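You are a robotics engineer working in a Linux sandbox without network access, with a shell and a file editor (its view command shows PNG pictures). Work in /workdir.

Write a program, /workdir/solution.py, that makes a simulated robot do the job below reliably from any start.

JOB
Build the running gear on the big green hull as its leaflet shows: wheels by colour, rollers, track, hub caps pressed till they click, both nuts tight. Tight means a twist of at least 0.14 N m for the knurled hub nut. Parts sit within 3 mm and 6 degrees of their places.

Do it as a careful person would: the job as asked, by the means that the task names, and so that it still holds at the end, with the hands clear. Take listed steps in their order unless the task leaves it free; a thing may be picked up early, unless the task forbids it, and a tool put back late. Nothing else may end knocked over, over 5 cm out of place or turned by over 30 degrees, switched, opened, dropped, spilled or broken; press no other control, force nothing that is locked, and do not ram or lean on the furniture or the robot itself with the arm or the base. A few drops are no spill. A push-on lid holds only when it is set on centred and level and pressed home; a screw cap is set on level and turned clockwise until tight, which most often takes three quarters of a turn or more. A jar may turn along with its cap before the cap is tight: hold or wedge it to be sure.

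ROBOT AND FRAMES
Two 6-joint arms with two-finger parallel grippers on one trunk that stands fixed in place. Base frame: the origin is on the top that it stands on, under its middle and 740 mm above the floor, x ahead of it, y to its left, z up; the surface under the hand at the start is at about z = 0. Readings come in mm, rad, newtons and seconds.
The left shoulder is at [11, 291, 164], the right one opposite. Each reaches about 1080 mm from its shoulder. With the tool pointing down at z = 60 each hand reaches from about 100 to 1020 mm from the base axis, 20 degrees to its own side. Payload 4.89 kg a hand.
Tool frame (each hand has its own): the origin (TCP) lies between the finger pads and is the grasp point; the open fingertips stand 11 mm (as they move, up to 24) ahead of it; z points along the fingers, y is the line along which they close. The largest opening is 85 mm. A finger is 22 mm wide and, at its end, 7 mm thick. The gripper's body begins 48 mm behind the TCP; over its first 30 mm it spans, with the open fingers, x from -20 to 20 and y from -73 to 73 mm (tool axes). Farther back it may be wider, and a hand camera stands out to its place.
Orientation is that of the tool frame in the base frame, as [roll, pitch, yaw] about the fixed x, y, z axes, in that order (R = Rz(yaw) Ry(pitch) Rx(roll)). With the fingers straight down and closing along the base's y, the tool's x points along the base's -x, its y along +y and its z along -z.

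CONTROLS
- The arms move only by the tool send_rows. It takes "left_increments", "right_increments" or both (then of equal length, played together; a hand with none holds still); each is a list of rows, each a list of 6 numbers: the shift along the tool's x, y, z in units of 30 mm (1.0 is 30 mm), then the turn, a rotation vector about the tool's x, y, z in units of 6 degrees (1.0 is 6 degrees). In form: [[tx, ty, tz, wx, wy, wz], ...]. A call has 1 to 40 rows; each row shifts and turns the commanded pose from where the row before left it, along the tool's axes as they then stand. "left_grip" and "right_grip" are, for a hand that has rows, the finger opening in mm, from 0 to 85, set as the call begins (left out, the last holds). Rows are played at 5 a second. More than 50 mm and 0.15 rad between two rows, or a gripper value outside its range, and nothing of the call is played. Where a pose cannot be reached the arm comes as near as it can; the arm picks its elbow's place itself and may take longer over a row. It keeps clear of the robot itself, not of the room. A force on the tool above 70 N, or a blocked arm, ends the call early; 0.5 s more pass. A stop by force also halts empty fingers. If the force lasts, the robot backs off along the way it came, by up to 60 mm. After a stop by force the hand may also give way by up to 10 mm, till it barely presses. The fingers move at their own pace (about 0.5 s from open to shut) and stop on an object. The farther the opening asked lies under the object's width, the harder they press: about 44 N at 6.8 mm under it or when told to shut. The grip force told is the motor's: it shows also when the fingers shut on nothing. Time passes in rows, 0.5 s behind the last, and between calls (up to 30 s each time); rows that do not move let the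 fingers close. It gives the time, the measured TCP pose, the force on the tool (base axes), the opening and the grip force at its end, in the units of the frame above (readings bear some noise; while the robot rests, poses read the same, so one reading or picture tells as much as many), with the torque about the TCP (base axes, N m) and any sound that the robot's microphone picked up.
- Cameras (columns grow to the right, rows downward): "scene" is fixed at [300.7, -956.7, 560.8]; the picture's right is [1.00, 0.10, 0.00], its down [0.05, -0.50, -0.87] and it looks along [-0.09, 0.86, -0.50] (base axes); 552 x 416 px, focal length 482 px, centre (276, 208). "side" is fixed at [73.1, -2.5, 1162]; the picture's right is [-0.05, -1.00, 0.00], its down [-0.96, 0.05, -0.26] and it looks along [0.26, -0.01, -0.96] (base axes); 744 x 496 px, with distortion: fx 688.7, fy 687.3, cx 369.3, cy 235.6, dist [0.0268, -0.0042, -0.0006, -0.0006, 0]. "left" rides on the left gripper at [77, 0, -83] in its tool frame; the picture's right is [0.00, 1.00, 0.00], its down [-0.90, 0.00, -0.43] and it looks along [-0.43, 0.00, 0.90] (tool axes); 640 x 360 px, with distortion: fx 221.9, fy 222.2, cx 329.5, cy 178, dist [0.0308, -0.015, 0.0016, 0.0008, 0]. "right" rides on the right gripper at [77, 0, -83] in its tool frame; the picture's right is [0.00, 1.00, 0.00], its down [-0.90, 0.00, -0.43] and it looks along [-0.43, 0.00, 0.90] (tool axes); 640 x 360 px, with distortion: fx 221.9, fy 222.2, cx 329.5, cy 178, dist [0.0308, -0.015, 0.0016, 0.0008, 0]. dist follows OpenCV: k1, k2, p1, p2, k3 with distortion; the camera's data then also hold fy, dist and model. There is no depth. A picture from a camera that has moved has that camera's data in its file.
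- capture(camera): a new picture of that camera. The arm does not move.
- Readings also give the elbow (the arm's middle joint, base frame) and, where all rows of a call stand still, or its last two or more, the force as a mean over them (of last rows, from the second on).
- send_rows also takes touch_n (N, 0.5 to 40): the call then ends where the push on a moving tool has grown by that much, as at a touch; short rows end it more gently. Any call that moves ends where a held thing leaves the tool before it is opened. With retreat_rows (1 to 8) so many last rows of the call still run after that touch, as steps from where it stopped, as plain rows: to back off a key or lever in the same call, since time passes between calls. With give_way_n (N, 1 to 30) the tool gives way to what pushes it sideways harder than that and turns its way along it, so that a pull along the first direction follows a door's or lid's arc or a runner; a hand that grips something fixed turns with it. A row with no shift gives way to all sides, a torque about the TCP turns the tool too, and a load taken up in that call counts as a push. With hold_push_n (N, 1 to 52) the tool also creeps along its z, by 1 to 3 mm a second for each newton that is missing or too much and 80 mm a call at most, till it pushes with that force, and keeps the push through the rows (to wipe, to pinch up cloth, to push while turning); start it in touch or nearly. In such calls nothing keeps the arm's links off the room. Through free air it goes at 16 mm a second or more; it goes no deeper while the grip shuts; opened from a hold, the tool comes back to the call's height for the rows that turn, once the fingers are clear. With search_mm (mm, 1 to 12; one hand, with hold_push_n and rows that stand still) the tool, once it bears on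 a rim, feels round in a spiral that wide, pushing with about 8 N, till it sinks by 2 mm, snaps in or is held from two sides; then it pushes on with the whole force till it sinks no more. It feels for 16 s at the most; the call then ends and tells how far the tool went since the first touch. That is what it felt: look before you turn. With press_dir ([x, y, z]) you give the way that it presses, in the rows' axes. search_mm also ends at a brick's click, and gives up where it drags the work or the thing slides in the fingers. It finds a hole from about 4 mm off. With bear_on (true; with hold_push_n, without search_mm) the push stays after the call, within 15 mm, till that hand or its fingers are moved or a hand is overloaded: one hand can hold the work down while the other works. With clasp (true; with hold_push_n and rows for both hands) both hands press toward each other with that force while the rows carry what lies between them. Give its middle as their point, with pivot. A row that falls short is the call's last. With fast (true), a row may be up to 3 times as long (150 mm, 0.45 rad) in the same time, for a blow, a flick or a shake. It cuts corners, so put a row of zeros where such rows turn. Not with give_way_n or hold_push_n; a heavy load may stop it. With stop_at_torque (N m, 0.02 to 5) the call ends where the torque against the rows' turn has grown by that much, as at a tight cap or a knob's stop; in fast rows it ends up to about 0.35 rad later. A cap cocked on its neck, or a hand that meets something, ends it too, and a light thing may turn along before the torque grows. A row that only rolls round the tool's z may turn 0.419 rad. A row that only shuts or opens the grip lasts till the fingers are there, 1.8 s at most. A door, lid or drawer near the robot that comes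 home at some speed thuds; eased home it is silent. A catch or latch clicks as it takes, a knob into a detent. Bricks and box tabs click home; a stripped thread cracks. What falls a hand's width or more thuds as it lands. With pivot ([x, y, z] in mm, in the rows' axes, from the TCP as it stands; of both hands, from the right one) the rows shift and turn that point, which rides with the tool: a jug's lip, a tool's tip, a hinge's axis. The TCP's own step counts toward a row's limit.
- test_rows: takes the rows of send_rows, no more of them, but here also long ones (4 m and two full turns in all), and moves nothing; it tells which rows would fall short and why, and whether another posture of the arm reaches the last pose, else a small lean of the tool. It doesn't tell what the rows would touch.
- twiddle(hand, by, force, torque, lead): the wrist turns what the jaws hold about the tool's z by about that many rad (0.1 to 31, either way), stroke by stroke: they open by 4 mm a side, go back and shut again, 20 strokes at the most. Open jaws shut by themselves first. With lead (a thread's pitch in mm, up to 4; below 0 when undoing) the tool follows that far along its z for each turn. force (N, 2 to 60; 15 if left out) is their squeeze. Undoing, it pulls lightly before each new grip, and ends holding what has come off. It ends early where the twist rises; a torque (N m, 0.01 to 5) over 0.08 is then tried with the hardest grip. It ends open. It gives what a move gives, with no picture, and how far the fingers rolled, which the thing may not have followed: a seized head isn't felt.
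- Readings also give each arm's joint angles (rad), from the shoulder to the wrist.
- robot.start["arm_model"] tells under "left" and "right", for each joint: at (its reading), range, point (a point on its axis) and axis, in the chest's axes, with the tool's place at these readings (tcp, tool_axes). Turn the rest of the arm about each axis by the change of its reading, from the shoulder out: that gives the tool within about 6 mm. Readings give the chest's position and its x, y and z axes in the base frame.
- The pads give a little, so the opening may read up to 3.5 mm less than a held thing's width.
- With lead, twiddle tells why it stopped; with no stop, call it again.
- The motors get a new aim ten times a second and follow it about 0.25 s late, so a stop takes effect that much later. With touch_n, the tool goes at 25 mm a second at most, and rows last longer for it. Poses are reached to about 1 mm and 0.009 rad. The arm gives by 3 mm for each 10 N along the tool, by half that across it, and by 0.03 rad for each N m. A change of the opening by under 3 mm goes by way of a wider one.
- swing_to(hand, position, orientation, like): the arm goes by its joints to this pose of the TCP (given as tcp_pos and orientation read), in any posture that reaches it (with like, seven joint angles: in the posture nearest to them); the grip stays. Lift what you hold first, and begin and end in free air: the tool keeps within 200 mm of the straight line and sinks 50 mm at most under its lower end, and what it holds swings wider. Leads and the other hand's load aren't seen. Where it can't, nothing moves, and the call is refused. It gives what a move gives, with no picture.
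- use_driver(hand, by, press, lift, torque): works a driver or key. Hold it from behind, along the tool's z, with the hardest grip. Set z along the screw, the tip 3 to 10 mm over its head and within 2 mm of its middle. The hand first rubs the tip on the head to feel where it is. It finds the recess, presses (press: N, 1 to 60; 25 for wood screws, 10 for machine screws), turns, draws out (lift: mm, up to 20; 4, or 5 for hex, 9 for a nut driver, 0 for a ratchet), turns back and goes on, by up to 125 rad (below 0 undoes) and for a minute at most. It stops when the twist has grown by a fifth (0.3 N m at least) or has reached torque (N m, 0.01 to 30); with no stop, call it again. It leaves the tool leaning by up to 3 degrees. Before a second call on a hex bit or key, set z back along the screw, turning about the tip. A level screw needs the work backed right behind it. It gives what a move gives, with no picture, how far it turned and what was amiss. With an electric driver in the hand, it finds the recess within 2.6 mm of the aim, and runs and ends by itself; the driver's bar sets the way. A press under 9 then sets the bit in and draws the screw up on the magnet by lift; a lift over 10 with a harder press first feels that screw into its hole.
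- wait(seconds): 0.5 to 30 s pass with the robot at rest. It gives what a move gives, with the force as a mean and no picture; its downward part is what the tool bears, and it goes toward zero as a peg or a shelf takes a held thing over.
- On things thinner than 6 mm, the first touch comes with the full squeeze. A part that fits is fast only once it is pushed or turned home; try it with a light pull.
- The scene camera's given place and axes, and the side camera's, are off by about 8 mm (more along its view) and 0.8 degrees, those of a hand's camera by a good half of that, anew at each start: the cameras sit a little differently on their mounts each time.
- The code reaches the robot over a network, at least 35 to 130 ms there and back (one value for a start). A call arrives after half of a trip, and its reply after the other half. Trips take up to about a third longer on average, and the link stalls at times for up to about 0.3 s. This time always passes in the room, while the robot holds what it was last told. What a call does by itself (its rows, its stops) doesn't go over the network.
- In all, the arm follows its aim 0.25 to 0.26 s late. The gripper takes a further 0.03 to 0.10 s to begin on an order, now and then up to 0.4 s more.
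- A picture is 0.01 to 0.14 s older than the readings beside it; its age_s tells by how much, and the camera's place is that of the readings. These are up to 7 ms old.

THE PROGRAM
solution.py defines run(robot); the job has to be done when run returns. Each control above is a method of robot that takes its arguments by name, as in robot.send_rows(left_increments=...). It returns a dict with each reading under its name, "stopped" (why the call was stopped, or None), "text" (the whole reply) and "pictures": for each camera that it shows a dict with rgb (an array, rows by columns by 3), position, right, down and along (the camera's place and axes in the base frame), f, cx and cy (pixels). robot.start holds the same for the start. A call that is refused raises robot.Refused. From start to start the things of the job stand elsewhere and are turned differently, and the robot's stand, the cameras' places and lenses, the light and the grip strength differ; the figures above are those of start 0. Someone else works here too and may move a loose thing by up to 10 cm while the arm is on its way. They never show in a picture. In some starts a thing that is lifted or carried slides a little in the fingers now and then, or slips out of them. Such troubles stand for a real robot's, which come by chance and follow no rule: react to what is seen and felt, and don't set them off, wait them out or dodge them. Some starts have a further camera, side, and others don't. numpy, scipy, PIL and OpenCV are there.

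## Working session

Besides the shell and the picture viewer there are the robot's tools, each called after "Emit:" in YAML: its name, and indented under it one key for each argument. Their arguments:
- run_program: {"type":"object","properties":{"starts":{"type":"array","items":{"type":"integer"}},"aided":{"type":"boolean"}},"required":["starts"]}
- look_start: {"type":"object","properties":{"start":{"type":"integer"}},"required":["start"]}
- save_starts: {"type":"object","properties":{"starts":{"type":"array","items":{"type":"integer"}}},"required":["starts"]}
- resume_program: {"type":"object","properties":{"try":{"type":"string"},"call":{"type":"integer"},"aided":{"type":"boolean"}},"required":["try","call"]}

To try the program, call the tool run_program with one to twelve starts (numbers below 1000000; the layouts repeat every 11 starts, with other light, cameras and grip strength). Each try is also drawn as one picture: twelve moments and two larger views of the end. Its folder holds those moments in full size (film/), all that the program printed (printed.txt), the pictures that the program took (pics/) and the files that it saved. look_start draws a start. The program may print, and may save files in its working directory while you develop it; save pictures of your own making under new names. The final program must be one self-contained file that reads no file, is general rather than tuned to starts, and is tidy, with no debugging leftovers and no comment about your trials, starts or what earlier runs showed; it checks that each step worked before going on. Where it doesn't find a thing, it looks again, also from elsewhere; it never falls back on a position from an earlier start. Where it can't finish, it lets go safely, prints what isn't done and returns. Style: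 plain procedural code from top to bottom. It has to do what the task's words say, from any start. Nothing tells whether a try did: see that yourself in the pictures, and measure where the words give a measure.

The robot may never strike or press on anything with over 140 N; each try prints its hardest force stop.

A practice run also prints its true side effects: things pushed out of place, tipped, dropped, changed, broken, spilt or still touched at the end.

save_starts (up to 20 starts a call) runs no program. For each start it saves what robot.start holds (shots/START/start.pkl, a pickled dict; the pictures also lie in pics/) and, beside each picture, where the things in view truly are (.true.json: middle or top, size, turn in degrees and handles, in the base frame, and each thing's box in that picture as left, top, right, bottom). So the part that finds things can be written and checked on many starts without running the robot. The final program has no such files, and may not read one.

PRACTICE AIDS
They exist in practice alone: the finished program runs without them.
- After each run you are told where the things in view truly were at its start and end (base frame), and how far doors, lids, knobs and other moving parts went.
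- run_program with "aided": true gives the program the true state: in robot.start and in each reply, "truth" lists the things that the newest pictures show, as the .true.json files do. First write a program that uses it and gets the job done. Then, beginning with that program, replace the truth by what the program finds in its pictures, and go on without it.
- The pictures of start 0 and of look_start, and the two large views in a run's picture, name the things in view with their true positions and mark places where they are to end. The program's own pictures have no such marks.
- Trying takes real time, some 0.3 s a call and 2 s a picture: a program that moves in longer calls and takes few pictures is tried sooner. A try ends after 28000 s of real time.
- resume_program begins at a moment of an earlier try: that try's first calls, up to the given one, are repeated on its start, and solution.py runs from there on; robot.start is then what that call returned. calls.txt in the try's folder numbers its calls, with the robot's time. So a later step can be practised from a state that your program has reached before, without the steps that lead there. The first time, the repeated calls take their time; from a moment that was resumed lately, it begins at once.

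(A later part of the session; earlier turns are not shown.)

```bash
cd /workdir; head -c 29000 dev/p5_job.py
```

```text
# ---------------------------------------------------------------- looking round

def tour(job, centre, offsets):
    """Views from those of the poses round a centre that the hand can get to."""
    views = []
    for offset in offsets:
        if travel(job, np.r_[centre[:2], 0, 0, 0, 0] + offset, None if job['held'] else 85):
            views.append(look(job))
    return views


def find_hull(job):
    """Finds the hull from high above, and again from straight over it."""
    for y in (-320, -560, -80):
        for view in tour(job, (440, y), [(0, 0, 420, 0, 10, 0)]):
            guess, match = spot_hull(view)
            for view in tour(job, guess, [(85, 0, 400, 0, 10, 0)] * int(match > .3)):
                hull, match = spot_hull(view)
                hull, share = fit_hull(dict(job, hull=hull), [view], (6, 4, 2))
                if match > .4 and share > .4:
                    job['hull'], job['bench'] = hull, hull if job['bench'] is None else job['bench']
                    return
    raise Trouble('the green hull was not found')


def calibration_tour(job, centre, more=()):
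    """Measures how the working hand's camera sits, and returns the views taken for it."""
    views = []
    for height in (0, 40):
        views += tour(job, centre, np.array(CALIBRATION_POSES + list(more)) + [0, 0, height, 0, 0, 0])
        mount = calibrate(views)
        if mount is not None:
            job['mounts'][job['hand']] = mount
            return [mounted(view, mount) for view in views]
    raise Trouble('the %s camera could not be calibrated' % job['hand'])


def survey(job):
    """Finds the hull, calibrates the right camera and maps the loose parts."""
    park(job, 'left')
    job['hand'] = 'right'
    find_hull(job)
    park(job, 'left')
    job['hand'] = 'right'
    views = calibration_tour(job, job['hull'], TABLE_POSES)
    views.sort(key=lambda view: np.linalg.norm(view['pose'][:3] - np.r_[job['hull'][:2], 0]))
    job['hull'] = place_hull(job, views[:4], .7)[0]
    job['hull'] = job['bench'] = fit_hull(job, views[:8], (2, 1.5))[0]
    for view in views:
        note_parts(job, view)


def take_hand(job, hand):
    """Makes this the working hand, with the other one out of its way."""
    if hand != job['hand']:
        park(job, OTHER[hand])
        job['hand'] = hand
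    if hand not in job['mounts']:
        calibration_tour(job, job['hull'] + [-20, 270, 0])


def worth(thing):
    return thing['match'] - thing['range'] / 1500


def forget(job, thing):
    job['loose'] = [other for other in job['loose'] if other is not thing]


def is_gone(plan, thing):
    """Whether the plan shows bare table where the thing should be."""
    posts = np.array(posts_of(thing))
    if thing['kind'] == 'track':
        points = np.c_[posts[:, :2], posts[:, 4] / 2]
    else:
        points = circle_edge(thing['at'] + [0, 0, posts[-1, 4] / 2], 4, np.arange(12.))[:, :3]
    odd, free = (sample(plan[key], plan_cells(plan, points)[None])[0] for key in ('odd', 'free'))
    return (free > .9).sum() >= min(len(points), 30) and odd[free > .9].mean() < .2


def note_parts(job, view):
    """Brings the map of the loose parts up to date with a view, and returns the round parts that it shows."""
    plan = table_plan(job, view)
    if plan is None:
        return []
    job['loose'] = [thing for thing in job['loose'] if not is_gone(plan, thing)]
    parts = see_parts(plan)
    for part in parts:
        known = [thing for thing in job['loose'] if thing['kind'] != 'track' and overlap(thing, part)]
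        for thing in known:
            if SHAPE_OF[thing['kind']] == SHAPE_OF[part['kind']]:
                part['names'] = thing['names'] = part['names'] + thing['names'][:4]
                part['kind'] = thing['kind'] = max(part['names'], key=part['names'].count)
        if all(worth(part) > worth(thing) for thing in known):
            for thing in known:
                forget(job, thing)
            job['loose'].append(part)
    kinds = [thing['kind'] for thing in job['loose'] + [job['held']] if thing] + [step[0] for step in job['fitted']]
    if 'track' not in kinds and view['place'][2] > 180:
        track = see_track(plan)
        if track:
            job['loose'].append(measure(job, track, [view])[0])
    return parts


def search_table(job, kind):
    """Looks over the table from one place after another until a part of this kind shows."""
    take_hand(job, 'right')
    for offset in TABLE_POSES + MORE_TABLE_POSES:
        for view in tour(job, job['bench'], [offset]):
            note_parts(job, view)
        if any(thing['kind'] == kind for thing in job['loose']):
            return
    raise Trouble('no %s was found' % kind)


# ---------------------------------------------------------------- picking up

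def grasp_poses(thing, choices):
    """The poses that grip a thing.

    A choice is yaw, pitch, roll, the offset along the fingers' width, the rise of the fingertips, and three numbers
    that bend the way out away from the fingers' line.
    """
    shape, (yaw, pitch, _, offset, rise) = SHAPE_OF[thing['kind']], choices.T[:5]
    poses = np.c_[np.zeros((len(choices), 3)), choices[:, :3]]
    axes, ahead = tool_axes(poses), np.c_[np.cos(np.radians(yaw)), np.sin(np.radians(yaw)), 0 * yaw]
    tips = thing['at'] + ahead * (offset - 7 * np.clip(pitch / 20, -1, 1))[:, None]
    tips[:, 2] += FINGERTIP_HEIGHT[shape] + rise + abs(axes[:, 2, :2]) @ [11, WIDTH[shape] / 2 + 5]
    poses[:, :3] = tips - fingertip(WIDTH[shape]) * axes[:, :, 2]
    return poses


def within_limits(thing, choices):
    """The choices cut down so that both pads get a hold on a round part."""
    shape, choices = SHAPE_OF[thing['kind']], choices.copy()
    depth = SHAPES[shape][-1][2] - 6
    steepest = min(24, np.degrees(np.arcsin((depth - 1) / (WIDTH[shape] + 5))))
    choices[:, 1:4] = np.clip(choices[:, 1:4], [-50, -steepest, -depth / 3], [70, steepest, depth / 3])
    highest = np.maximum(depth - 2 - (WIDTH[shape] + 5) * abs(np.sin(np.radians(choices[:, 2]))), 2)
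    choices[:, 4] = np.clip(choices[:, 4] + FINGERTIP_HEIGHT[shape], 2, highest) - FINGERTIP_HEIGHT[shape]
    return choices


def rate_grasps(job, thing, hand, gap, choices, count):
    """The most promising of these choices as grasps, best first: much room on the way in and little tilt."""
    poses, lengths = grasp_poses(thing, choices), np.r_[0:60:6, 60:250:12]
    cost = abs(choices) @ [.005, .03, .05, .05, .05, .2, .2, .2] + .02 * np.maximum(-choices[:, 1], 0)
    for blocked in job['blocked']:
        cost += 12 * np.exp(-(((poses - blocked) / [40, 40, 40, 25, 20, 15]) ** 2).sum(1))
    best = np.argsort(cost - np.minimum(clearance(job, hand, poses, gap, thing), 12))[:count]
    directions = np.c_[unit(choices[best, 5:] - tool_axes(poses[best])[:, :, 2]), np.zeros((len(best), 3))]
    lines = poses[best, None] + lengths[:, None] * directions[:, None]
    rooms, grasps = clearance(job, hand, lines.reshape(-1, 6), gap, thing).reshape(len(best), -1), []
    for k, direction, room in zip(best, directions, rooms):
        free = np.minimum(room, 20) - 99 * (lengths < HOVER)
        least = room[:free.argmax() + 1].min() - (20 - free.max()) / 2
        grasps.append(dict(thing=thing, hand=hand, gap=gap, choice=choices[k], pose=poses[k], direction=direction,
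                           length=lengths[free.argmax()], room=least, merit=min(least, 12) - cost[k]))
    return sorted(grasps, key=lambda grasp: -grasp['merit'])


def improve(job, grasp):
    """The grasp varied by chance, in ever smaller steps, toward more room."""
    chance, thing = np.random.default_rng(len(job['blocked'])), grasp['thing']
    for scale in (1, 1, 1, .7, .7, .5, .3, .2):
        choices = grasp['choice'] + scale * chance.normal(0, [8, 6, 5, 2, 2, .12, .12, .12], (60, 8))
        choices = within_limits(thing, np.vstack([grasp['choice'], choices]))
        trial = rate_grasps(job, thing, grasp['hand'], grasp['gap'], choices, 16)[0]
        grasp = max(grasp, trial, key=lambda grasp: grasp['merit'])
    return grasp


def best_grasp(job, thing, hand, pitches, rolls, spare):
    """The best grasp in one style."""
    gap, yaws = min(85, WIDTH[SHAPE_OF[thing['kind']]] + spare), np.arange(-180, 250, 10) * MIRROR[hand]
    if thing['kind'] == 'track':
        yaws = thing['yaw'] + 90 + 180 * np.arange(-3, 3)
        choices = all_of(yaws, range(-30, 31, 10), [0], range(-90, 91, 15), [0], [0], [0], [0])
        return rate_grasps(job, thing, hand, 85, choices, 12)[0]
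    choices = within_limits(thing, all_of(yaws, pitches, rolls, [0], [0], [0], [0], [0, 1] if any(pitches) else [0]))
    grasps = rate_grasps(job, thing, hand, gap, choices, 150 if any(rolls) else 30)
    if not any(rolls) or grasps[0]['room'] < -25:
        return grasps[0]
    unlike = []
    for grasp in grasps:
        if all(abs(grasp['choice'] - other['choice']).max() > 35 for other in unlike):
            unlike.append(grasp)
    return max((improve(job, grasp) for grasp in unlike[:3]), key=lambda grasp: grasp['merit'])


def plan_grasp(job, things):
    """The easiest grasp of any of these things."""
    grasps = []
    for hand, pitches, rolls, spare, enough in GRASP_STYLES:
        for thing in things:
            grasps.append(best_grasp(job, thing, hand, pitches, rolls, spare))
            if grasps[-1]['room'] >= enough:
                return grasps[-1]
    grasp = max(grasps, key=lambda grasp: grasp['merit'])
    if grasp['room'] < 0:
        raise Trouble('there is no room to grip the %s' % things[0]['kind'])
    return grasp


def inspect_track(job, track):
    """The track measured from straight above with the whole of it in the picture, or None if it is not there."""
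    for pitch, height in ((25, 130), (25, 200), (10, 260)):
        for yaw in sorted(track['yaw'] + 180 * np.arange(-2, 3), key=lambda yaw: abs(yaw - 30))[:2]:
            pose = np.array([0, 0, height, yaw, pitch, 0.])
            pose[:2] = track['at'][:2] - (tool_axes(pose) @ CAMERA_PLACE)[:2]
            if travel(job, pose, 85):
                view = look(job)
                forget(job, track)
                note_parts(job, view)
                for found in [thing for thing in job['loose'] if thing['kind'] == 'track']:
                    return found if np.linalg.norm(found['at'] - track['at']) < 30 else None
                return None
    return track


def confirm(job, thing):
    """The thing as the camera shows it from just above, or None if it is no longer there."""
    view, kind = look(job), thing['kind']
    if kind == 'track':
        seen, share = measure(job, thing, [view], (2, 1.5))
        return thing if share > .5 and abs(seen['at'] - thing['at']).max() < 2.5 else None
    parts = [part for part in note_parts(job, view) if overlap(part, thing) and part['match'] > .7]
    seen, share = measure(job, parts[0] if parts else thing, [view])
    job['loose'] = [other for other in job['loose'] if other['kind'] == 'track' or not overlap(other, thing)]
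    if not parts and share < .6:
        return None
    job['loose'].append(seen)
    return seen if seen['kind'] == kind and np.linalg.norm(seen['at'] - thing['at']) < 6 else None


def back_out(job):
    """Leaves a narrow place along the line that was noted for it."""
    if job['exit'] is not None:
        glide(job, job['exit'], 15)
    job['exit'] = None


def go_in(job, grasp, distance):
    """Goes along a grasp's line to this distance from the grip, ready to stop at a touch."""
    goal = grasp['pose'] + distance * grasp['direction']
    if glide(job, goal, 10, touch_n=6) and abs(pose_now(job) - goal).max() > 2.5:
        job['blocked'].append(grasp['pose'])
        raise Trouble('the hand met something on its way to the %s' % grasp['thing']['kind'])


def reach_for(job, kind):
    """Brings a hand over a part of this kind and returns the grasp, with the part as seen from there."""
    for _ in range(8):
        if not any(thing['kind'] == kind for thing in job['loose']):
            search_table(job, kind)
        things = sorted((thing for thing in job['loose'] if thing['kind'] == kind), key=lambda thing: -worth(thing))
        if kind == 'track':
            take_hand(job, 'right')
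            things = [inspect_track(job, things[0])]
            if not things[0]:
                continue
        grasp = plan_grasp(job, things)
        dev(job, 'plan', grasp=grasp)
        take_hand(job, grasp['hand'])
        outside = grasp['pose'] + grasp['length'] * grasp['direction']
        if not (travel(job, outside, grasp['gap']) and in_reach(job, np.linspace(pose_now(job), grasp['pose'], 8))):
            job['blocked'].append(grasp['pose'])
            continue
        job['exit'] = outside
        if grasp['length'] > HOVER:
            go_in(job, grasp, HOVER)
        seen = confirm(job, grasp['thing'])
        if seen:
            checked = rate_grasps(job, seen, grasp['hand'], grasp['gap'], grasp['choice'][None], 1)[0]
            if checked['room'] > min(grasp['room'] - 1.5, 5):
                return checked
        back_out(job)
    raise Trouble('the hand did not get to a %s' % kind)


def pick_up(job, kind):
    """Finds a part of this kind, grips it and lifts it clear."""
    grasp = reach_for(job, kind)
    thing = grasp['thing']
    job['exit'] = grasp['pose'] + grasp['length'] * grasp['direction']
    settle(job, grasp['pose'] + HOVER * grasp['direction'], 1.2)
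    go_in(job, grasp, 0)
    settle(job, grasp['pose'], .8)
    pose = pose_now(job)
    set_grip(job, 0)
    forget(job, thing)
    if abs(gap_now(job) - WIDTH[SHAPE_OF[kind]]) > 3:
        set_grip(job, grasp['gap'])
        raise Trouble('the fingers did not close on the %s' % kind)
    job['held'] = dict(kind=kind, pose=pose_in_hand(thing, pose))
    dev(job, 'shut', grasp=grasp)
    if kind == 'track':
        shifts = all_of([0, -25, 25], [0, -25, 25], [8], [0], [0], [0])
        lifts = pose + shifts[:, None] + all_of([0], [0], [0, 30, 60], [0], [0], [0])
        room = clearance(job, job['hand'], lifts.reshape(-1, 6), gap_now(job), held=job['held'])
        aside, _, job['exit'] = lifts[np.minimum(room.reshape(len(shifts), -1).min(1), 12).argmax()]
        glide(job, aside, 10)
    back_out(job)


def pose_in_hand(thing, pose):
    """The tool's pose in the frame of a thing that it has just gripped; level fingers centre and square the thing."""
    yaw = 90 * np.sign(wrap(pose[3] - thing['yaw'])) if thing['kind'] == 'track' else 0
    rolled = abs(pose[5]) > 2
    place = to_frame(np.r_[thing['at'][:2], pose[3]], pose[:3]) * [1, rolled, 1] - [0, 0, thing['at'][2]]
    return np.r_[to_base(np.array([0, 0, yaw]), place), yaw, pose[4], pose[5] * rolled]


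# ---------------------------------------------------------------- putting down and fitting

def pose_for(held, at, yaw):
    """The tool's pose that stands the held thing upright at this place, turned by this yaw."""
    return np.r_[to_base(np.r_[at[:2], yaw], held['pose'][:3]) + [0, 0, at[2]], held['pose'][3:] + [yaw, 0, 0]]


def plan_turn(job, target, enough):
    """The yaw of the held thing at which the hand has most room to set it at the target, or None."""
    held, hand = job['held'], job['hand']
    yaws = target['yaw'] + 360 * np.arange(-1, 2) if held['kind'] == 'track' else np.arange(-240, 241, 10.)
    poses, gap = np.array([pose_for(held, target['at'], yaw) for yaw in yaws]), gap_now(job) + RELEASE
    room = np.min([clearance(job, hand, raised(poses, height), min(gap, 85)) for height in (0, 20, 45)], axis=0)
    merit = np.minimum(room, 10) - abs(poses[:, 3] - pose_now(job)[3]) / 90 - abs(poses[:, 3] - 20) / 60
    if held['kind'] == 'nut':
        merit -= abs(poses[:, 3] - NUT_YAW * MIRROR[hand]) / 5 + 99 * (room < enough)
    return yaws[merit.argmax()] if room[merit.argmax()] > enough else None


def free_spots(job):
    """Places for the held thing on the open table, where the right hand can grip it easily; the nearest first."""
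    held, yaw = job['held'], 0
    if held['kind'] == 'track':
        yaw = job['bench'][2] + 180 * round((pose_now(job)[3] - held['pose'][3]) / 180)
    else:
        held = dict(held, pose=np.array([0, 0, 30, 0, 0, 0.]))
    places = to_base(job['bench'], all_of(np.arange(-260, -80, 20), np.arange(-380, 400, 20), [0]))
    poses = np.array([pose_for(held, at, yaw) for at in places])
    room = clearance(job, 'right', poses, 85, held=held)
    merit = np.minimum(room, 22) - np.linalg.norm(poses[:, :2] - pose_now(job)[:2], axis=1) / 50
    return [dict(kind=held['kind'], names=[held['kind']], at=places[k], yaw=yaw, match=.8, range=200)
            for k in np.argsort(-merit)[:60] if room[k] > 8]


def foot_height(job):
    return pose_now(job)[2] - job['held']['pose'][2]


def lower(job, depth, touch, stride=5):
    """Goes straight down until the push has grown by touch newtons.  Returns whether it did."""
    return bool(glide(job, raised(pose_now(job), -depth), stride, touch_n=touch))


def let_go(job):
    """Opens the fingers a little and draws the hand straight up."""
    job['held'], job['exit'] = None, raised(pose_now(job), 45)
    set_grip(job, gap_now(job) + RELEASE)
    back_out(job)


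def put_down(job):
    """Stands the held thing on the open table."""
    held, spots = job['held'], free_spots(job)
    for enough, spot in [(enough, spot) for enough in (6, 0) for spot in spots]:
        yaw = plan_turn(job, spot, enough)
        if yaw is not None and travel(job, raised(pose_for(held, spot['at'], yaw), 40)):
            job['exit'] = pose_now(job)
            if not lower(job, 50, 3):
                raise Trouble('the %s did not meet the table' % held['kind'])
            dev(job, 'put', foot=foot_height(job), at=spot['at'])
            let_go(job)
            job['loose'].append(spot)
            return
    raise Trouble('there is no room to put the %s down' % held['kind'])


def check_over_hull(job):
    """Measures the hull and the thing in the fingers in one picture.  Returns whether the hull was there."""
    view, held = look(job), job['held']
    hull, share = place_hull(job, [view], .48)
    view = mounted(dict(view, arms=view['arms'][:-1]), view['mount'])
    pose, met = fit_held(held, view, [1, .3, .3, .001, .3, .001], (3, 1.5, 1.5))
    dev(job, 'over', dhull=hull - job['hull'], share=share, dheld=pose - held['pose'], met=met)
    if met > .5 and held['kind'] != 'track' and abs(pose - held['pose']).max() < 1.5:
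        held['pose'] = pose
    if share > .38:
        job['hull'] = hull
    return share > .38


def push(job, force, rows, **options):
    """Presses straight down with a steady force."""
    return play(job, rows, hold_push_n=force, press_dir=(-tool_axes(pose_now(job))[2]).tolist(), **options)


def slide_on(job, home, tip):
    """Slides a wheel or a roller down its pin, feeling for the hole if it stands on the tip."""
    lower(job, foot_height(job) - home + 3, 9)
    dev(job, 'touch', foot=foot_height(job))
    if foot_height(job) > home + 2:
        push(job, 9, STILL * 8)
        dev(job, 'push', foot=foot_height(job))
    if foot_height(job) > tip - 3:
        push(job, 8, STILL * 2, search_mm=4)
        dev(job, 'search', foot=foot_height(job))
    return foot_height(job) < home + SLIDE


def lay_track(job, home):
    """Lowers the track round the wheels onto their flanges."""
    lower(job, foot_height(job) - home + 3, 4, 3)
    dev(job, 'touch', foot=foot_height(job))
    if foot_height(job) > home + 3:
        push(job, 6, STILL * 8)
        dev(job, 'push', foot=foot_height(job))
    return foot_height(job) < home + SLIDE


def press_cap(job, home):
    """Presses the cap until it clicks, feeling for the hole if it does not."""
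    job['heard'] = ''
    lower(job, foot_height(job) - home + 3, 4, 3)
    dev(job, 'touch', foot=foot_height(job))
    for force, options in ((8, {}), (18, {}), (8, dict(search_mm=4)), (18, {}), (28, {})):
        if 'snap' not in job['heard'] and not (options and foot_height(job) < home + 3.5):
            push(job, force, STILL * 5, **options)
            dev(job, 'push', force=force, foot=foot_height(job), **options)
    return 'snap' in job['heard']


def start_nut(job, home):
    """Turns the nut onto the thread and tries it with a light pull."""
    lower(job, foot_height(job) - home, 4, 3)
    dev(job, 'touch', foot=foot_height(job))
    axis = (-job['held']['pose'][:3] @ tool_axes(job['held']['pose'])).tolist()
    push(job, 4, [[0, 0, 0, 0, 0, 2.5]] * 14, pivot=axis)
    dev(job, 'turned', foot=foot_height(job))
    pose = pose_now(job)
    play(job, rows_along(np.array([pose, raised(pose, 4.5)])) + STILL * 3)
    dev(job, 'pull', foot=foot_height(job))
    return pose_now(job)[2] < pose[2] + 1.2


def tighten_nut(job, target):
    """Takes a new hold of the started nut and turns it on until the wrist feels that it is tight."""
    play(job, rows_along(np.array([pose_now(job), raised(pose_now(job), -3)])) + STILL)
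    job['held'] = None
    set_grip(job, WIDTH['nut'] + RELEASE)
    height = NUT_STARTED + FINGERTIP_HEIGHT['nut'] + fingertip(WIDTH['nut'])
    settle(job, np.r_[target['at'][:2], height, (NUT_YAW - 90) * MIRROR[job['hand']], 0, 0], .6)
    for _ in range(4):
        reply = act(job, 'twiddle', hand=job['hand'], by=30, force=15, torque=NUT_TORQUE, lead=1)
        dev(job, 'twiddle', z=pose_now(job)[2] - height, text=str(reply['stopped']))
        if 'rose to the torque asked for' in reply['text'] and pose_now(job)[2] < height - 2:
            return True
    return False


def go_over(job, step, hover):
    """Carries the held part over its place, measures the hull from there and returns the part's yaw."""
    for _ in range(2):
        yaw = plan_turn(job, at_home(job, step), .5)
        if yaw is None or not travel(job, raised(pose_for(job['held'], at_home(job, step)['at'], yaw), hover)):
            raise Trouble('there is no way to the place of the %s' % step[0])
        if check_over_hull(job):
            return yaw + wrap(job['hull'][2] - yaw) * (step[0] == 'track')
        find_hull(job)
    raise Trouble('the hull could not be measured')


def fit_part(job, step):
    """Sets the held part on its place and lets go of it there."""
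    kind, _, home = step
    held, tip = job['held'], PIN_TOP if kind == 'roller' else AXLE_TOP
    hover = AXLE_TOP - home + (35 if kind == 'track' else 20)
    for _ in range(3):
        yaw, target = go_over(job, step, hover), at_home(job, step)
        seat = pose_for(held, target['at'], yaw)
        job['exit'] = raised(seat, hover)
        start = raised(seat, hover - 10 if kind == 'track' else tip + SLIDE - home)
        glide(job, start, 10)
        settle(job, start, .5)
        dev(job, 'set', miss=pose_now(job) - start)
        if kind == 'nut':
            done = start_nut(job, home) and tighten_nut(job, target)
        elif kind == 'cap':
            done = press_cap(job, home)
        elif kind == 'track':
            done = lay_track(job, home)
        else:
            done = slide_on(job, home, tip)
        if done:
            dev(job, 'done', miss=pose_now(job) - seat)
            let_go(job)
            return
        job['exit'] = raised(pose_now(job), seat[2] + hover - pose_now(job)[2])
        back_out(job)
        if not job['held']:
            break
    raise Trouble('the %s did not go on' % kind)


def stays_home(job, step):
    """Whether the camera shows the part on its place, now that the hand has left it."""
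    thing, pose = at_home(job, step), pose_now(job)
    for turned in (0, 50, -50):
        if not turned or travel(job, pose + [0, 0, 15, turned, 0, 0]):
            view = look(job)
            edges = thing_edges(thing, view)
            edges = edges[~behind_posts(hull_posts(job), view['place'], edges[:, :3], -.5)]
            shift, share = fit_outline([(view, edges)], lambda shift, points: points + shift, [.7] * 3, (2, 1.5))
            dev(job, 'home', shift=shift, share=share)
            if share > .42:
                return True
    return False


def can_fit(job, step):
    """Whether the part, as it is held, can be set on its place."""
    pitch, roll = abs(job['held']['pose'][4:])
    return roll == 0 and pitch < (2 if step[0] == 'nut' else 32) and plan_turn(job, at_home(job, step), 1) is not None


def recover(job):
    """Gets the hand clear and empty after something went wrong, and looks where it has been."""
    back_out(job)
    if job['held']:
        put_down(job)
    elif job['hand'] in job['mounts']:
        set_grip(job, 45)
        note_parts(job, look(job))


def do_step(job, step):
    """Fits one part.  A part that can only be gripped awkwardly is first put down in the open."""
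    troubled = False
    for _ in range(9):
        try:
            if troubled:
                recover(job)
            troubled = False
            pick_up(job, step[0])
            if not can_fit(job, step):
                put_down(job)
                continue
            fit_part(job, step)
            if step[0] in ('cap', 'nut') or stays_home(job, step):
                job['fitted'].append(step)
                dev(job, 'left')
                return
            raise Trouble('the %s did not stay on its place' % step[0])
        except Trouble as trouble:
            print('Trying again: %s.' % trouble)
            dev(job, 'trouble')
            troubled = True
    raise Trouble('the %s could not be fitted' % step[0])


def clear_away(job):
    """Puts down what the hand may still hold and takes it away from the work."""
    for _ in range(3):
        try:
            if job['held'] or job['exit'] is not None:
                recover(job)
            return park(job, job['hand'])
        except Trouble as trouble:
            print('While clearing away: %s.' % trouble)


def run(robot):
    job = dict(robot=robot, now=robot.start, hand='right', heard='', mounts={}, hull=None, bench=None, fitted=[],
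               loose=[], held=None, exit=None, blocked=[])
    try:
        survey(job)
        for step in STEPS:
            do_step(job, step)
    except Trouble as trouble:
        print('Stopped: %s.' % trouble)
    clear_away(job)
    left = [step[0] for step in STEPS if step not in job['fitted']]
    print('Not fitted: %s.' % ', '.join(left) if left else 'The running gear is built.')
```

```bash
cd /workdir; cat dev/p3_vis.py
```

```text
# ---------------------------------------------------------------- cameras

def mounted(view, mount):
    """The view with its camera set on the tool; mount corrects the camera's turn (mrad) and place."""
    axes, fingers = tool_axes(view['pose']), gripper_balls(view['gap'])
    return dict(view, mount=mount, place=view['pose'][:3] + axes @ (CAMERA_PLACE + mount[3:]),
                axes=axes @ CAMERA_AXES @ Rotation.from_rotvec(mount[:3] / 1000).as_matrix(),
                robot=np.vstack([placed(view['pose'][None], fingers[fingers[:, 0] < 20])[0], *view['arms']]))


def make_view(picture, reading, hand, mount):
    lens = np.array([[picture['f'], 0, picture['cx'] - .5], [0, picture.get('fy', picture['f']), picture['cy'] - .5],
                     [0, 0, 1]])
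    pose, other = read_pose(reading, hand), read_pose(reading, OTHER[hand])
    arms = [arm_balls(hand, pose[None])[1][0], *(balls[0] for balls in arm_balls(OTHER[hand], other[None])[:2])]
    return mounted(dict(rgb=picture['rgb'], soft=cv2.GaussianBlur(np.sqrt(np.float32(picture['rgb'])), (0, 0), .6),
                        lens=lens, dist=np.array(picture.get('dist', np.zeros(5)), float), pose=pose, arms=arms,
                        gap=min(reading[hand + '_finger_gap'], 85)), mount)


def project(view, points):
    seen = (np.asarray(points, float) - view['place']) @ view['axes']
    depth = np.maximum(seen[..., 2], 1e-6)
    x, y = seen[..., 0] / depth, seen[..., 1] / depth
    r = np.minimum(x * x + y * y, 3.5)
    k1, k2, p1, p2 = view['dist'][:4]
    stretch = 1 + k1 * r + k2 * r * r
    bent = np.stack([x * stretch + 2 * p1 * x * y + p2 * (r + 2 * x * x),
                     y * stretch + p1 * (r + 2 * y * y) + 2 * p2 * x * y], -1)
    bent[r >= 3.5] = -9
    return bent * np.diag(view['lens'])[:2] + view['lens'][:2, 2]


def in_picture(view, pixels, border):
    return ((pixels > border) & (pixels < np.array(view['rgb'].shape[1::-1]) - 1 - border)).all(-1)


def sight_lines(view, pixels):
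    flat = cv2.undistortPointsIter(np.float64(pixels).reshape(-1, 1, 2), view['lens'], view['dist'], None, None,
                                   (3, 30, 1e-8)).reshape(-1, 2)
    return np.c_[flat, np.ones(len(flat))]


def sample(image, pixels):
    pixels = np.float32(pixels)
    return cv2.remap(image, pixels[..., 0], pixels[..., 1], cv2.INTER_LINEAR)


def behind_blocks(blocks, eye, points, margin):
    hidden = np.zeros(len(points), bool)
    for block in blocks:
        shear = np.array([[1, 0, 0], [0, 1, 0], [-block[6], 0, 1]])
        start, ray = eye @ shear, (points - eye) @ shear + 1e-9
        a, b = (block[0:6:2] - margin - start) / ray, (block[1:6:2] + margin - start) / ray
        hidden |= np.maximum(np.minimum(a, b).max(1), 0) < np.minimum(np.maximum(a, b).min(1), 1)
    return hidden


def behind_balls(balls, eye, points, margin):
    rays, centres = np.float32(unit(points - eye)), balls[:, :3] - eye
    far = np.linalg.norm(centres, axis=1)
    cones = np.sqrt(np.maximum(far ** 2 - (balls[:, 3] + margin) ** 2, 1)) / far
    return ((rays @ np.float32(unit(centres)).T > np.float32(cones))
            & (far < np.linalg.norm(points - eye, axis=1)[:, None])).any(1)


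def behind_posts(posts, eye, points, margin):
    posts, ray = np.reshape(posts, (-1, 5)), (points - eye)[:, None] + 1e-9
    a, b = (posts[:, 3] - margin - eye[2]) / ray[..., 2], (posts[:, 4] + margin - eye[2]) / ray[..., 2]
    first, last = np.minimum(a, b), np.minimum(np.maximum(a, b), 1)
    axis = posts[:, :2] - eye[:2]
    nearest = np.clip((axis * ray[..., :2]).sum(2) / (ray[..., :2] ** 2).sum(2), first, last)
    apart = np.linalg.norm(nearest[..., None] * ray[..., :2] - axis, axis=2)
    return ((first < last) & (apart < posts[:, 2] + margin)).any(1)


def behind_furniture(job, eye, points, margin):
    hidden = behind_blocks(CAMERA_POST, eye, points, margin)
    for frame, blocks in ((job['hull'], HULL_BLOCKS), (job['bench'], BENCH_BLOCKS)):
        hidden |= behind_blocks(blocks, to_frame(frame, eye), to_frame(frame, points), margin)
    return hidden


def calibrate(views):
    """The camera's mount that best agrees with the features matched between views; None if they are too few."""
    sift, features = cv2.SIFT_create(1500, contrastThreshold=.012, enable_precise_upscale=True), []
    for view in views:
        keys, marks = sift.detectAndCompute(cv2.cvtColor(view['rgb'], cv2.COLOR_RGB2GRAY), None)
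        lines = sight_lines(view, [key.pt for key in keys])
        free = ~behind_balls(view['robot'], view['place'], view['place'] + 300 * lines @ view['axes'].T, 8)
        features.append((lines[free], np.sqrt(marks[free] / marks[free].sum(1, keepdims=True))))
    pairs = []
    for a in range(len(views)):
        for b in range(a):
            if np.linalg.norm(views[a]['place'] - views[b]['place']) > 60:
                alike = features[a][1] @ features[b][1].T
                mate = alike.argmax(1)
                second, first = (1.000001 - np.partition(alike, -2, axis=1)[:, -2:]).T
                for i in np.nonzero((alike.argmax(0)[mate] == np.arange(len(mate))) & (first < .64 * second))[0]:
                    pairs.append([a, b, *features[a][0][i], *features[b][0][mate[i]]])

    def off_line(mount, pairs):
        places = poses[:, :3] + tool_axes(poses) @ (CAMERA_PLACE + mount[3:])
        axes = tool_axes(poses) @ CAMERA_AXES @ Rotation.from_rotvec(mount[:3] / 1000).as_matrix()
        a, b = pairs[:, :2].T.astype(int)
        u, w = np.einsum('nij,nj->ni', axes[a], pairs[:, 2:5]), np.einsum('nij,nj->ni', axes[b], pairs[:, 5:8])
        base = places[b] - places[a]
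        slopes = np.c_[np.einsum('nji,nj->ni', axes[a], np.cross(w, base))[:, :2],
                       np.einsum('nji,nj->ni', axes[b], np.cross(base, u))[:, :2]]
        return views[0]['lens'][0, 0] * (base * np.cross(u, w)).sum(1) / np.linalg.norm(slopes, axis=1)

    mount, pairs, poses = np.zeros(6), np.array(pairs), np.array([view['pose'] for view in views])
    for scale in (4, 1.5, .6, .3):
        pairs = pairs[abs(off_line(mount, pairs)) < 5 * scale] if len(pairs) else pairs
        if len(pairs) < 200:
            return None
        mount = least_squares(off_line, mount, args=(pairs,), loss='cauchy', f_scale=scale).x
    return mount


# ---------------------------------------------------------------- fitting outlines to pictures

def circle_edge(centre, radius, angles):
    c, s = np.cos(angles), np.sin(angles)
    return np.c_[centre + radius * np.c_[c, s, 0 * c], -s, c, 0 * c]


def straight_edge(a, b, count):
    a, b = np.array(a, float), np.array(b, float)
    return np.c_[a + (b - a) * ((np.arange(count) + .5) / count)[:, None], np.tile(unit(b - a), (count, 1))]


def round_edges(shape, at, eye):
    """Points and directions along the rims and flanks that an upright round thing shows from the eye."""
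    away = at[:2] - eye[:2]
    heading, far, edges = np.arctan2(away[1], away[0]), np.linalg.norm(away), []
    for radius, height, side in RIMS[shape]:
        angles = np.linspace(0, 2 * np.pi, int(8 + 3 * radius), endpoint=False)
        shown = side * (radius + far * np.cos(angles)) >= 0
        edges.append(circle_edge(at + [0, 0, height], radius, heading + angles[shown]))
    if shape in SHAPES and far > 40:
        radius, low, high = SHAPES[shape][-1]
        for angle in heading + np.array([1, -1]) * np.arccos(-radius / far):
            foot = at + radius * np.array([np.cos(angle), np.sin(angle), 0])
            edges.append(straight_edge(foot + [0, 0, low + 1], foot + [0, 0, high - 2], int(high / 2.5)))
    return np.vstack(edges)


def find_edges(view, edges, reach):
    """Looks across each expected edge: where the picture's edge lies, its normal and how much to trust it."""
    pixels = project(view, edges[:, :3])
    along = unit(project(view, edges[:, :3] + .1 * edges[:, 3:]) - pixels)
    normal, steps = along[:, ::-1] * [-1, 1], np.arange(-reach - 1, reach + 1.01, .25)
    grid = pixels[:, None] + steps[:, None] * normal[:, None]
    profile = sum(sample(view['soft'], grid + k * along[:, None]) for k in (-1, 0, 1)) / 3
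    slope, steps = np.linalg.norm(profile[:, 4:] - profile[:, :-4], axis=2), steps[2:-2]
    peak = (slope[:, 1:-1] >= slope[:, :-2]) & (slope[:, 1:-1] >= slope[:, 2:])
    best, rows = (slope[:, 1:-1] * peak / (1 + (steps[1:-1] / reach) ** 2)).argmax(1) + 1, np.arange(len(edges))
    around = np.clip(best[:, None] + np.arange(-4, 5), 0, len(steps) - 1)
    weight = np.maximum(slope[rows[:, None], around] - .6 * slope[rows, best, None], 1e-9)
    shift = (weight * steps[around]).sum(1) / weight.sum(1)
    return pixels + shift[:, None] * normal, normal, np.minimum(slope[rows, best] / .8, 1) * peak[rows, best - 1]


def in_sight(view, edges):
    keep = in_picture(view, project(view, edges[:, :3]), 6)
    return edges[keep & ~behind_balls(view['robot'], view['place'], edges[:, :3], 2)]


def fit_outline(sights, move, spread, reaches):
    """Fits the shift that move(shift, points) applies to the edges of sights, [(view, edges)].

    spread is how large each number of the shift may be expected to be.  Returns the shift and the share of the
    edges that were met in the pictures.
    """
    sights, shift = [(view, edges) for view, edges in sights if len(edges) > 5], np.zeros(len(spread))
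    if not sights:
        return shift, 0

    def look(edges, view, reach):
        points = move(shift, edges[:, :3])
        return find_edges(view, np.c_[points, move(shift, edges[:, :3] + edges[:, 3:]) - points], reach)

    def misses(trial):
        return np.concatenate([((project(view, move(trial, edges[:, :3])) - pixels) * normal).sum(1)
                               for (view, edges), (pixels, normal, _) in zip(sights, found)])

    def cost(trial):
        miss = misses(trial) / (.15 * reach + .15)
        return np.r_[np.sqrt(trust) * miss / (1 + miss * miss) ** .35, trial / np.array(spread)]

    for reach in reaches:
        found = [look(edges, view, reach) for view, edges in sights]
        trust = np.concatenate([f[2] for f in found])
        shift = least_squares(lambda x: cost(x - 1), shift + 1, method='lm', max_nfev=60).x - 1
    return shift, np.mean((abs(misses(shift)) < .8) & (trust > .3))


def slide_about(pivot):
    """A move for fit_outline: along x and y, and about the upright through the pivot."""
    def move(shift, points):
        return to_base(np.r_[pivot[:2] + shift[:2], shift[2]], points - [*pivot[:2], 0])
    return move


# ---------------------------------------------------------------- finding the hull

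def spot_hull(view):
    """The hull's frame, roughly, from the green top of its side, and how well it matches."""
    step = 3.
    xs, ys = np.arange(200, 650, step), np.arange(-950, 500, step)
    grid = np.dstack([*np.meshgrid(xs, ys, indexing='ij'), np.full((len(xs), len(ys)), HULL_TOP)])
    light = np.log(cv2.GaussianBlur(view['rgb'], (0, 0), .8).astype(np.float32) + 8)
    green = light[..., 1] - (light[..., 0] + light[..., 2]) / 2
    green = sample(np.clip((green - np.median(green)) / .08, 0, 1), project(view, grid))
    best = (-1, None)
    for yaw in np.arange(-20, 21, 1.):
        inside = np.zeros((81, 161), np.uint8)
        outline = to_base(np.array([0, 0, yaw]), HULL_OUTLINE) / step + [40, 80]
        cv2.fillPoly(inside, [np.int32(np.round(outline[:, ::-1] * 16))], 1, shift=4)
        rim = cv2.dilate(inside, np.ones((11, 11))) - inside
        match = cv2.filter2D(green, -1, np.float32(inside / inside.sum() - rim / rim.sum()), borderType=0)
        i, j = np.unravel_index(match.argmax(), match.shape)
        if match[i, j] > best[0]:
            best = (match[i, j], np.array([xs[i], ys[j], yaw]))
    return best[1], best[0]


def hull_edges(job, view):
    """The edges of the hull and of the round parts on it that this view should show."""
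    eye = view['place']
    corners = to_base(job['hull'], np.c_[HULL_OUTLINE, np.full(len(HULL_OUTLINE), HULL_TOP)])
    edges = [straight_edge(corners[0], corners[-1], 80), straight_edge(corners[0], corners[1], 8),
             straight_edge(corners[-2], corners[-1], 8)]
    for shape, places in (('axle', ROAD_AXLES + END_AXLES), ('pin', ROLLER_PINS)):
        edges += [round_edges(shape, to_base(job['hull'], [*place, 0]), eye) for place in places]
    edges += [thing_edges(at_home(job, step), view) for step in job['fitted'] if step[0] != 'track']
    edges = in_sight(view, np.vstack(edges))
    return edges[~behind_posts(hull_posts(job), eye, edges[:, :3], -.5)]


def fit_hull(job, views, reaches):
    """The hull's frame as these views show it, and the share of its edges that they confirm."""
    sights = [(view, hull_edges(job, view)) for view in views]
    shift, share = fit_outline(sights, slide_about(job['hull']), [2, 2, .5], reaches)
    return job['hull'] + shift, share


def place_hull(job, views, enough):
    """Fits the hull from ever farther starts round its present frame, until the share that is met is enough."""
    best = (job['hull'], 0)
    for shift in sorted(all_of(range(-8, 9, 4), range(-8, 9, 4), [0]), key=np.linalg.norm):
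        fit = fit_hull(dict(job, hull=job['hull'] + shift), views, (3, 1.5, 1.5))
        best = max(best, fit, key=lambda fit: fit[1])
        if best[1] > enough:
            break
    return best


# ---------------------------------------------------------------- finding loose parts

def table_plan(job, view):
    """The view drawn down onto the table: its tint against the bare table, how unlike it that is, what is in sight."""
    eye = view['place']
    step = max(.7, eye[2] / 280)
    low, high = job['bench'][:2] + TABLE[0], job['bench'][:2] + TABLE[1]
    low, high = np.maximum(low + 3, eye[:2] - 1.3 * eye[2] - 40), np.minimum(high - 3, eye[:2] + 1.3 * eye[2] + 40)
    xs, ys = (low[k] + step * np.arange(max(3, int((high[k] - low[k]) / step / 3)) * 3) for k in (0, 1))
    grid = np.dstack([*np.meshgrid(xs, ys, indexing='ij'), np.zeros((len(xs), len(ys)))])
    pixels = project(view, grid)
    light = np.log(sample(view['rgb'], pixels).astype(np.float32) + 4)
    coarse = grid[1::3, 1::3].reshape(-1, 3)
    free = in_picture(view, pixels[1::3, 1::3], 3).ravel()
    free[free] = ~(behind_furniture(job, eye, coarse[free], 2) | behind_balls(view['robot'], eye, coarse[free], 2)
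                   | behind_blocks(np.array([[-23, 46, -197, 197, 140, 186, 0]]), to_frame(job['hull'], eye),
                                   to_frame(job['hull'], coarse[free]), 0))
    free = free.reshape(len(xs) // 3, len(ys) // 3)
    bare = light[1::3, 1::3]
    blueness = bare[..., 2] - bare[..., 0]
    plain = free & (blueness > .08) & (blueness < .55) & (bare[..., 1] > np.log(45))
    if plain.sum() < 50:
        return None
    usual = np.median(bare[plain], 0)
    plain &= abs(blueness - usual[2] + usual[0]) < .12
    for width in (40, 20):
        weight = cv2.GaussianBlur(np.float32(plain), (0, 0), width / step / 3)[..., None]
        local = (cv2.GaussianBlur(bare * plain[..., None], (0, 0), width / step / 3) + .01 * usual) / (weight + .01)
        plain &= (bare - local).mean(2) > -.35
    tint = light - cv2.resize(np.float32(local), None, fx=3, fy=3)
    hue = np.hypot(tint[..., 2] - tint[..., 0], 1.5 * tint[..., 1] - .75 * (tint[..., 0] + tint[..., 2]))
    odd = np.clip(np.maximum((hue - .06) / .2, (-tint.mean(2) - .3) / .4), 0, 1)
    free = np.kron(free, np.ones((3, 3), bool))
    return dict(view=view, origin=low, step=step, tint=tint, odd=np.float32(odd * free), free=np.float32(free))


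def plan_cells(plan, points):
    """The cells (column, row) of the plan at which these points appear."""
    eye = plan['view']['place']
    below = eye[:2] + (points[..., :2] - eye[:2]) * (eye[2] / (eye[2] - points[..., 2:]))
    return ((below - plan['origin']) / plan['step'])[..., ::-1]


def match_shape(plan, shape, spot):
    """Slides the silhouette of an upright part round a spot: the best match and the place of its foot."""
    angles, size = np.radians(np.arange(0, 360, 15)), int(62 / plan['step'])
    middle = np.r_[spot, SHAPES[shape][-1][2] / 2]
    centre = plan_cells(plan, middle)
    rims = np.vstack([circle_edge([*spot, z], r, angles)[:, :3] for r, low, high in SHAPES[shape] for z in (low, high)])
    outline = plan_cells(plan, rims) - centre
    half = int(abs(outline).max() + 5 / plan['step'])
    inside = np.zeros((2 * half + 1,) * 2, np.uint8)
    cv2.fillConvexPoly(inside, cv2.convexHull(np.int32(np.round((outline + half) * 16))), 1, shift=4)
    depth, apart = (cv2.distanceTransform(m, cv2.DIST_L2, 3) * plan['step'] for m in (inside, 1 - inside))
    inner, rim = np.float32((depth > 1.2) * (1 + 3 * (depth < 5))), np.float32((apart > 1.2) & (apart < 5))
    size = 2 * (half + int(10 / plan['step'])) + 1
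    odd, free = (cv2.getRectSubPix(plan[key], (size, size), tuple(map(float, centre))) for key in ('odd', 'free'))
    odd_in, free_in, odd_rim, free_rim = (cv2.matchTemplate(image, mask / mask.sum(), cv2.TM_CCORR)
                                          for mask in (inner, rim) for image in (odd, free))
    match = odd_in / np.maximum(free_in, .75) - odd_rim / np.maximum(free_rim, .1) - np.maximum(.6 - free_rim, 0)
    match = cv2.GaussianBlur(match, (0, 0), .8)
    i, j = np.unravel_index(match.argmax(), match.shape)
    eye = plan['view']['place']
    return match[i, j], np.r_[spot + (np.array([i, j]) - len(match) // 2) * plan['step'] * (1 - middle[2] / eye[2]), 0]


def name_by_colour(shape, tint):
    """The kind of part that has this shape and this tint against the table, or None."""
    shade, warmth, green = tint.mean(), tint[0] - tint[2], tint[1] - (tint[0] + tint[2]) / 2
    if shape == 'wheel':
        if warmth < -.1:
            return 'idler'
        if green > .11 and green > .35 * warmth:
            return 'green wheel'
        if warmth > .5 and green < -.09:
            return 'drive wheel'
        if .42 < warmth < .9 and -.07 < green < .04:
            return 'tan wheel'
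        return 'dark wheel' if warmth < .38 and shade < -.45 else None
    if shape == 'nut':
        return 'nut' if warmth > .65 and .05 < green < .35 * warmth else None
    if shape == 'cap':
        return 'cap' if .15 < warmth < .5 and shade > -.15 else None
    return 'roller' if warmth < .4 and shade < -.3 else None


def top_tint(plan, shape, at):
    radius, _, top = SHAPES[shape][-1]
    face = np.vstack([circle_edge(at + [0, 0, top], radius * k, np.radians(np.arange(0, 360, 20)))[:, :3]
                      for k in (.55, .7, .8)])
    cells = plan_cells(plan, face)[None]
    return np.median(sample(plan['tint'], cells)[0], 0)


def see_parts(plan):
    """The round parts that stand on the table in this plan."""
    depth = cv2.distanceTransform(np.uint8(cv2.medianBlur(plan['odd'], 5) > .5), cv2.DIST_L2, 5) * plan['step']
    width = 2 * int(8 / plan['step']) + 1
    peaks = np.argwhere((depth >= cv2.dilate(depth, np.ones((width, width)))) & (depth > 3.5) & (depth < 34))
    eye, tried, parts = plan['view']['place'], [], []
    for i, j in peaks[np.argsort(-depth[tuple(peaks.T)])]:
        below = plan['origin'] + plan['step'] * np.array([i, j])
        if any(np.linalg.norm(below - other) < 10 for other in tried):
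            continue
        tried.append(below)
        for shape in SHAPES:
            if .4 < depth[i, j] / SHAPES[shape][0][0] < 1.7:
                match, at = match_shape(plan, shape, below + (eye[:2] - below) * SHAPES[shape][-1][2] / 2 / eye[2])
                kind = name_by_colour(shape, top_tint(plan, shape, at)) if match > .55 else None
                if kind:
                    parts.append(dict(kind=kind, names=[kind], at=at, match=match, range=np.linalg.norm(at - eye)))
    kept = []
    for part in sorted(parts, key=lambda part: -part['match']):
        if not any(overlap(part, other) for other in kept):
            kept.append(part)
    return kept


def overlap(a, b):
    reach = sum(WIDTH[SHAPE_OF[thing['kind']]] for thing in (a, b)) / 2
    return np.linalg.norm(a['at'][:2] - b['at'][:2]) < .8 * reach


def see_track(plan):
    """The track, if this plan shows most of it."""
    scale, eye = 2.5 / plan['step'], plan['view']['place']
    dark = plan['odd'] * (plan['tint'].mean(2) < -.45)
    dark = cv2.dilate(np.float32(dark), np.ones((2, 2)))
    dark = cv2.resize(dark, None, fx=1 / scale, fy=1 / scale, interpolation=cv2.INTER_AREA)
    grow, best = eye[2] / (eye[2] - TRACK_HEIGHT / 2), (0, None, None)
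    lines = [(track_line(radius, 4)[0][:, :2], weight) for radius, weight in ((20.5, 1), (7, -.5), (34, -.5))]
    for yaw in np.arange(-90, 90, 1.5):
        stencil = np.zeros((181, 181), np.float32)
        for line, weight in lines:
            cells = np.int32(np.round(to_base(np.array([0, 0, yaw]), line) * grow / 2.5 + 90))
            np.add.at(stencil, tuple(cells.T), weight / len(cells))
        for flip in (0, 180):
            match = cv2.filter2D(dark, -1, stencil[::-1, ::-1].copy() if flip else stencil, borderType=0)
            i, j = np.unravel_index(match.argmax(), match.shape)
            if match[i, j] > best[0]:
                best = (match[i, j], plan['origin'] + (np.array([i, j]) + .5) * 2.5 - plan['step'] / 2, yaw + flip)
    match, below, yaw = best
    if match < .45:
        return None
    at = np.r_[eye[:2] + (below - eye[:2]) / grow, 0]
    return dict(kind='track', at=at, yaw=yaw, match=match, range=np.linalg.norm(at - eye))


def track_edges(thing, view):
    """Of each stretch of the track, the foot of the side that faces the camera and the top of the other side."""
    frame, edges = np.r_[thing['at'][:2], thing['yaw']], []
    for radius, outward in ((TRACK_OUTSIDE, 1), (TRACK_INSIDE, -1)):
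        points, along = track_line(radius, 4)
        normal = outward * along[:, [1, 0, 2]] * [1, -1, 0]
        facing = ((to_frame(frame, view['place']) - points) * normal).sum(1) > 0
        points[:, 2] = thing['at'][2] + np.where(facing, 0, TRACK_HEIGHT)
        edges.append(np.c_[to_base(frame, points), to_base(frame * [0, 0, 1], along)])
    return np.vstack(edges)


def thing_edges(thing, view):
    if thing['kind'] == 'track':
        return in_sight(view, track_edges(thing, view))
    edges = in_sight(view, round_edges(SHAPE_OF[thing['kind']], thing['at'], view['place']))
    if thing['kind'] == 'drive wheel':
        edges = edges[edges[:, 2] > thing['at'][2] + 1]
    return edges[~behind_posts(posts_of(thing)[-1], view['place'], edges[:, :3], -.5)]


def measure(job, thing, views, reaches=(3, 1.5, 1.5)):
    """The thing at the place that its edges show, and the share of the edges that were met."""
    sights = []
    for view in views:
        edges = thing_edges(thing, view)
        sights.append((view, edges[~behind_furniture(job, view['place'], edges[:, :3], 1)]))
    is_track = thing['kind'] == 'track'
    shift, share = fit_outline(sights, slide_about(thing['at']), [3, 3, 1 if is_track else .01], reaches)
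    moved = dict(thing, at=thing['at'] + [*shift[:2], 0])
    return dict(moved, yaw=thing['yaw'] + shift[2]) if is_track else moved, share




def fit_held(held, view, spread, reaches):
    """The tool's pose in the held thing's frame as the view shows it, and the share of the edges that were met."""
    pose = held['pose']
    view = mounted(dict(view, pose=pose, arms=[]), view['mount'])

    def move(shift, points):
        return (points - pose[:3] - shift[:3]) @ tool_axes(pose + shift) @ tool_axes(pose).T + pose[:3]

    edges = thing_edges(dict(kind=held['kind'], at=np.zeros(3), yaw=0), view)
    shift, share = fit_outline([(view, edges)], move, spread, reaches)
    return pose + shift, share
```

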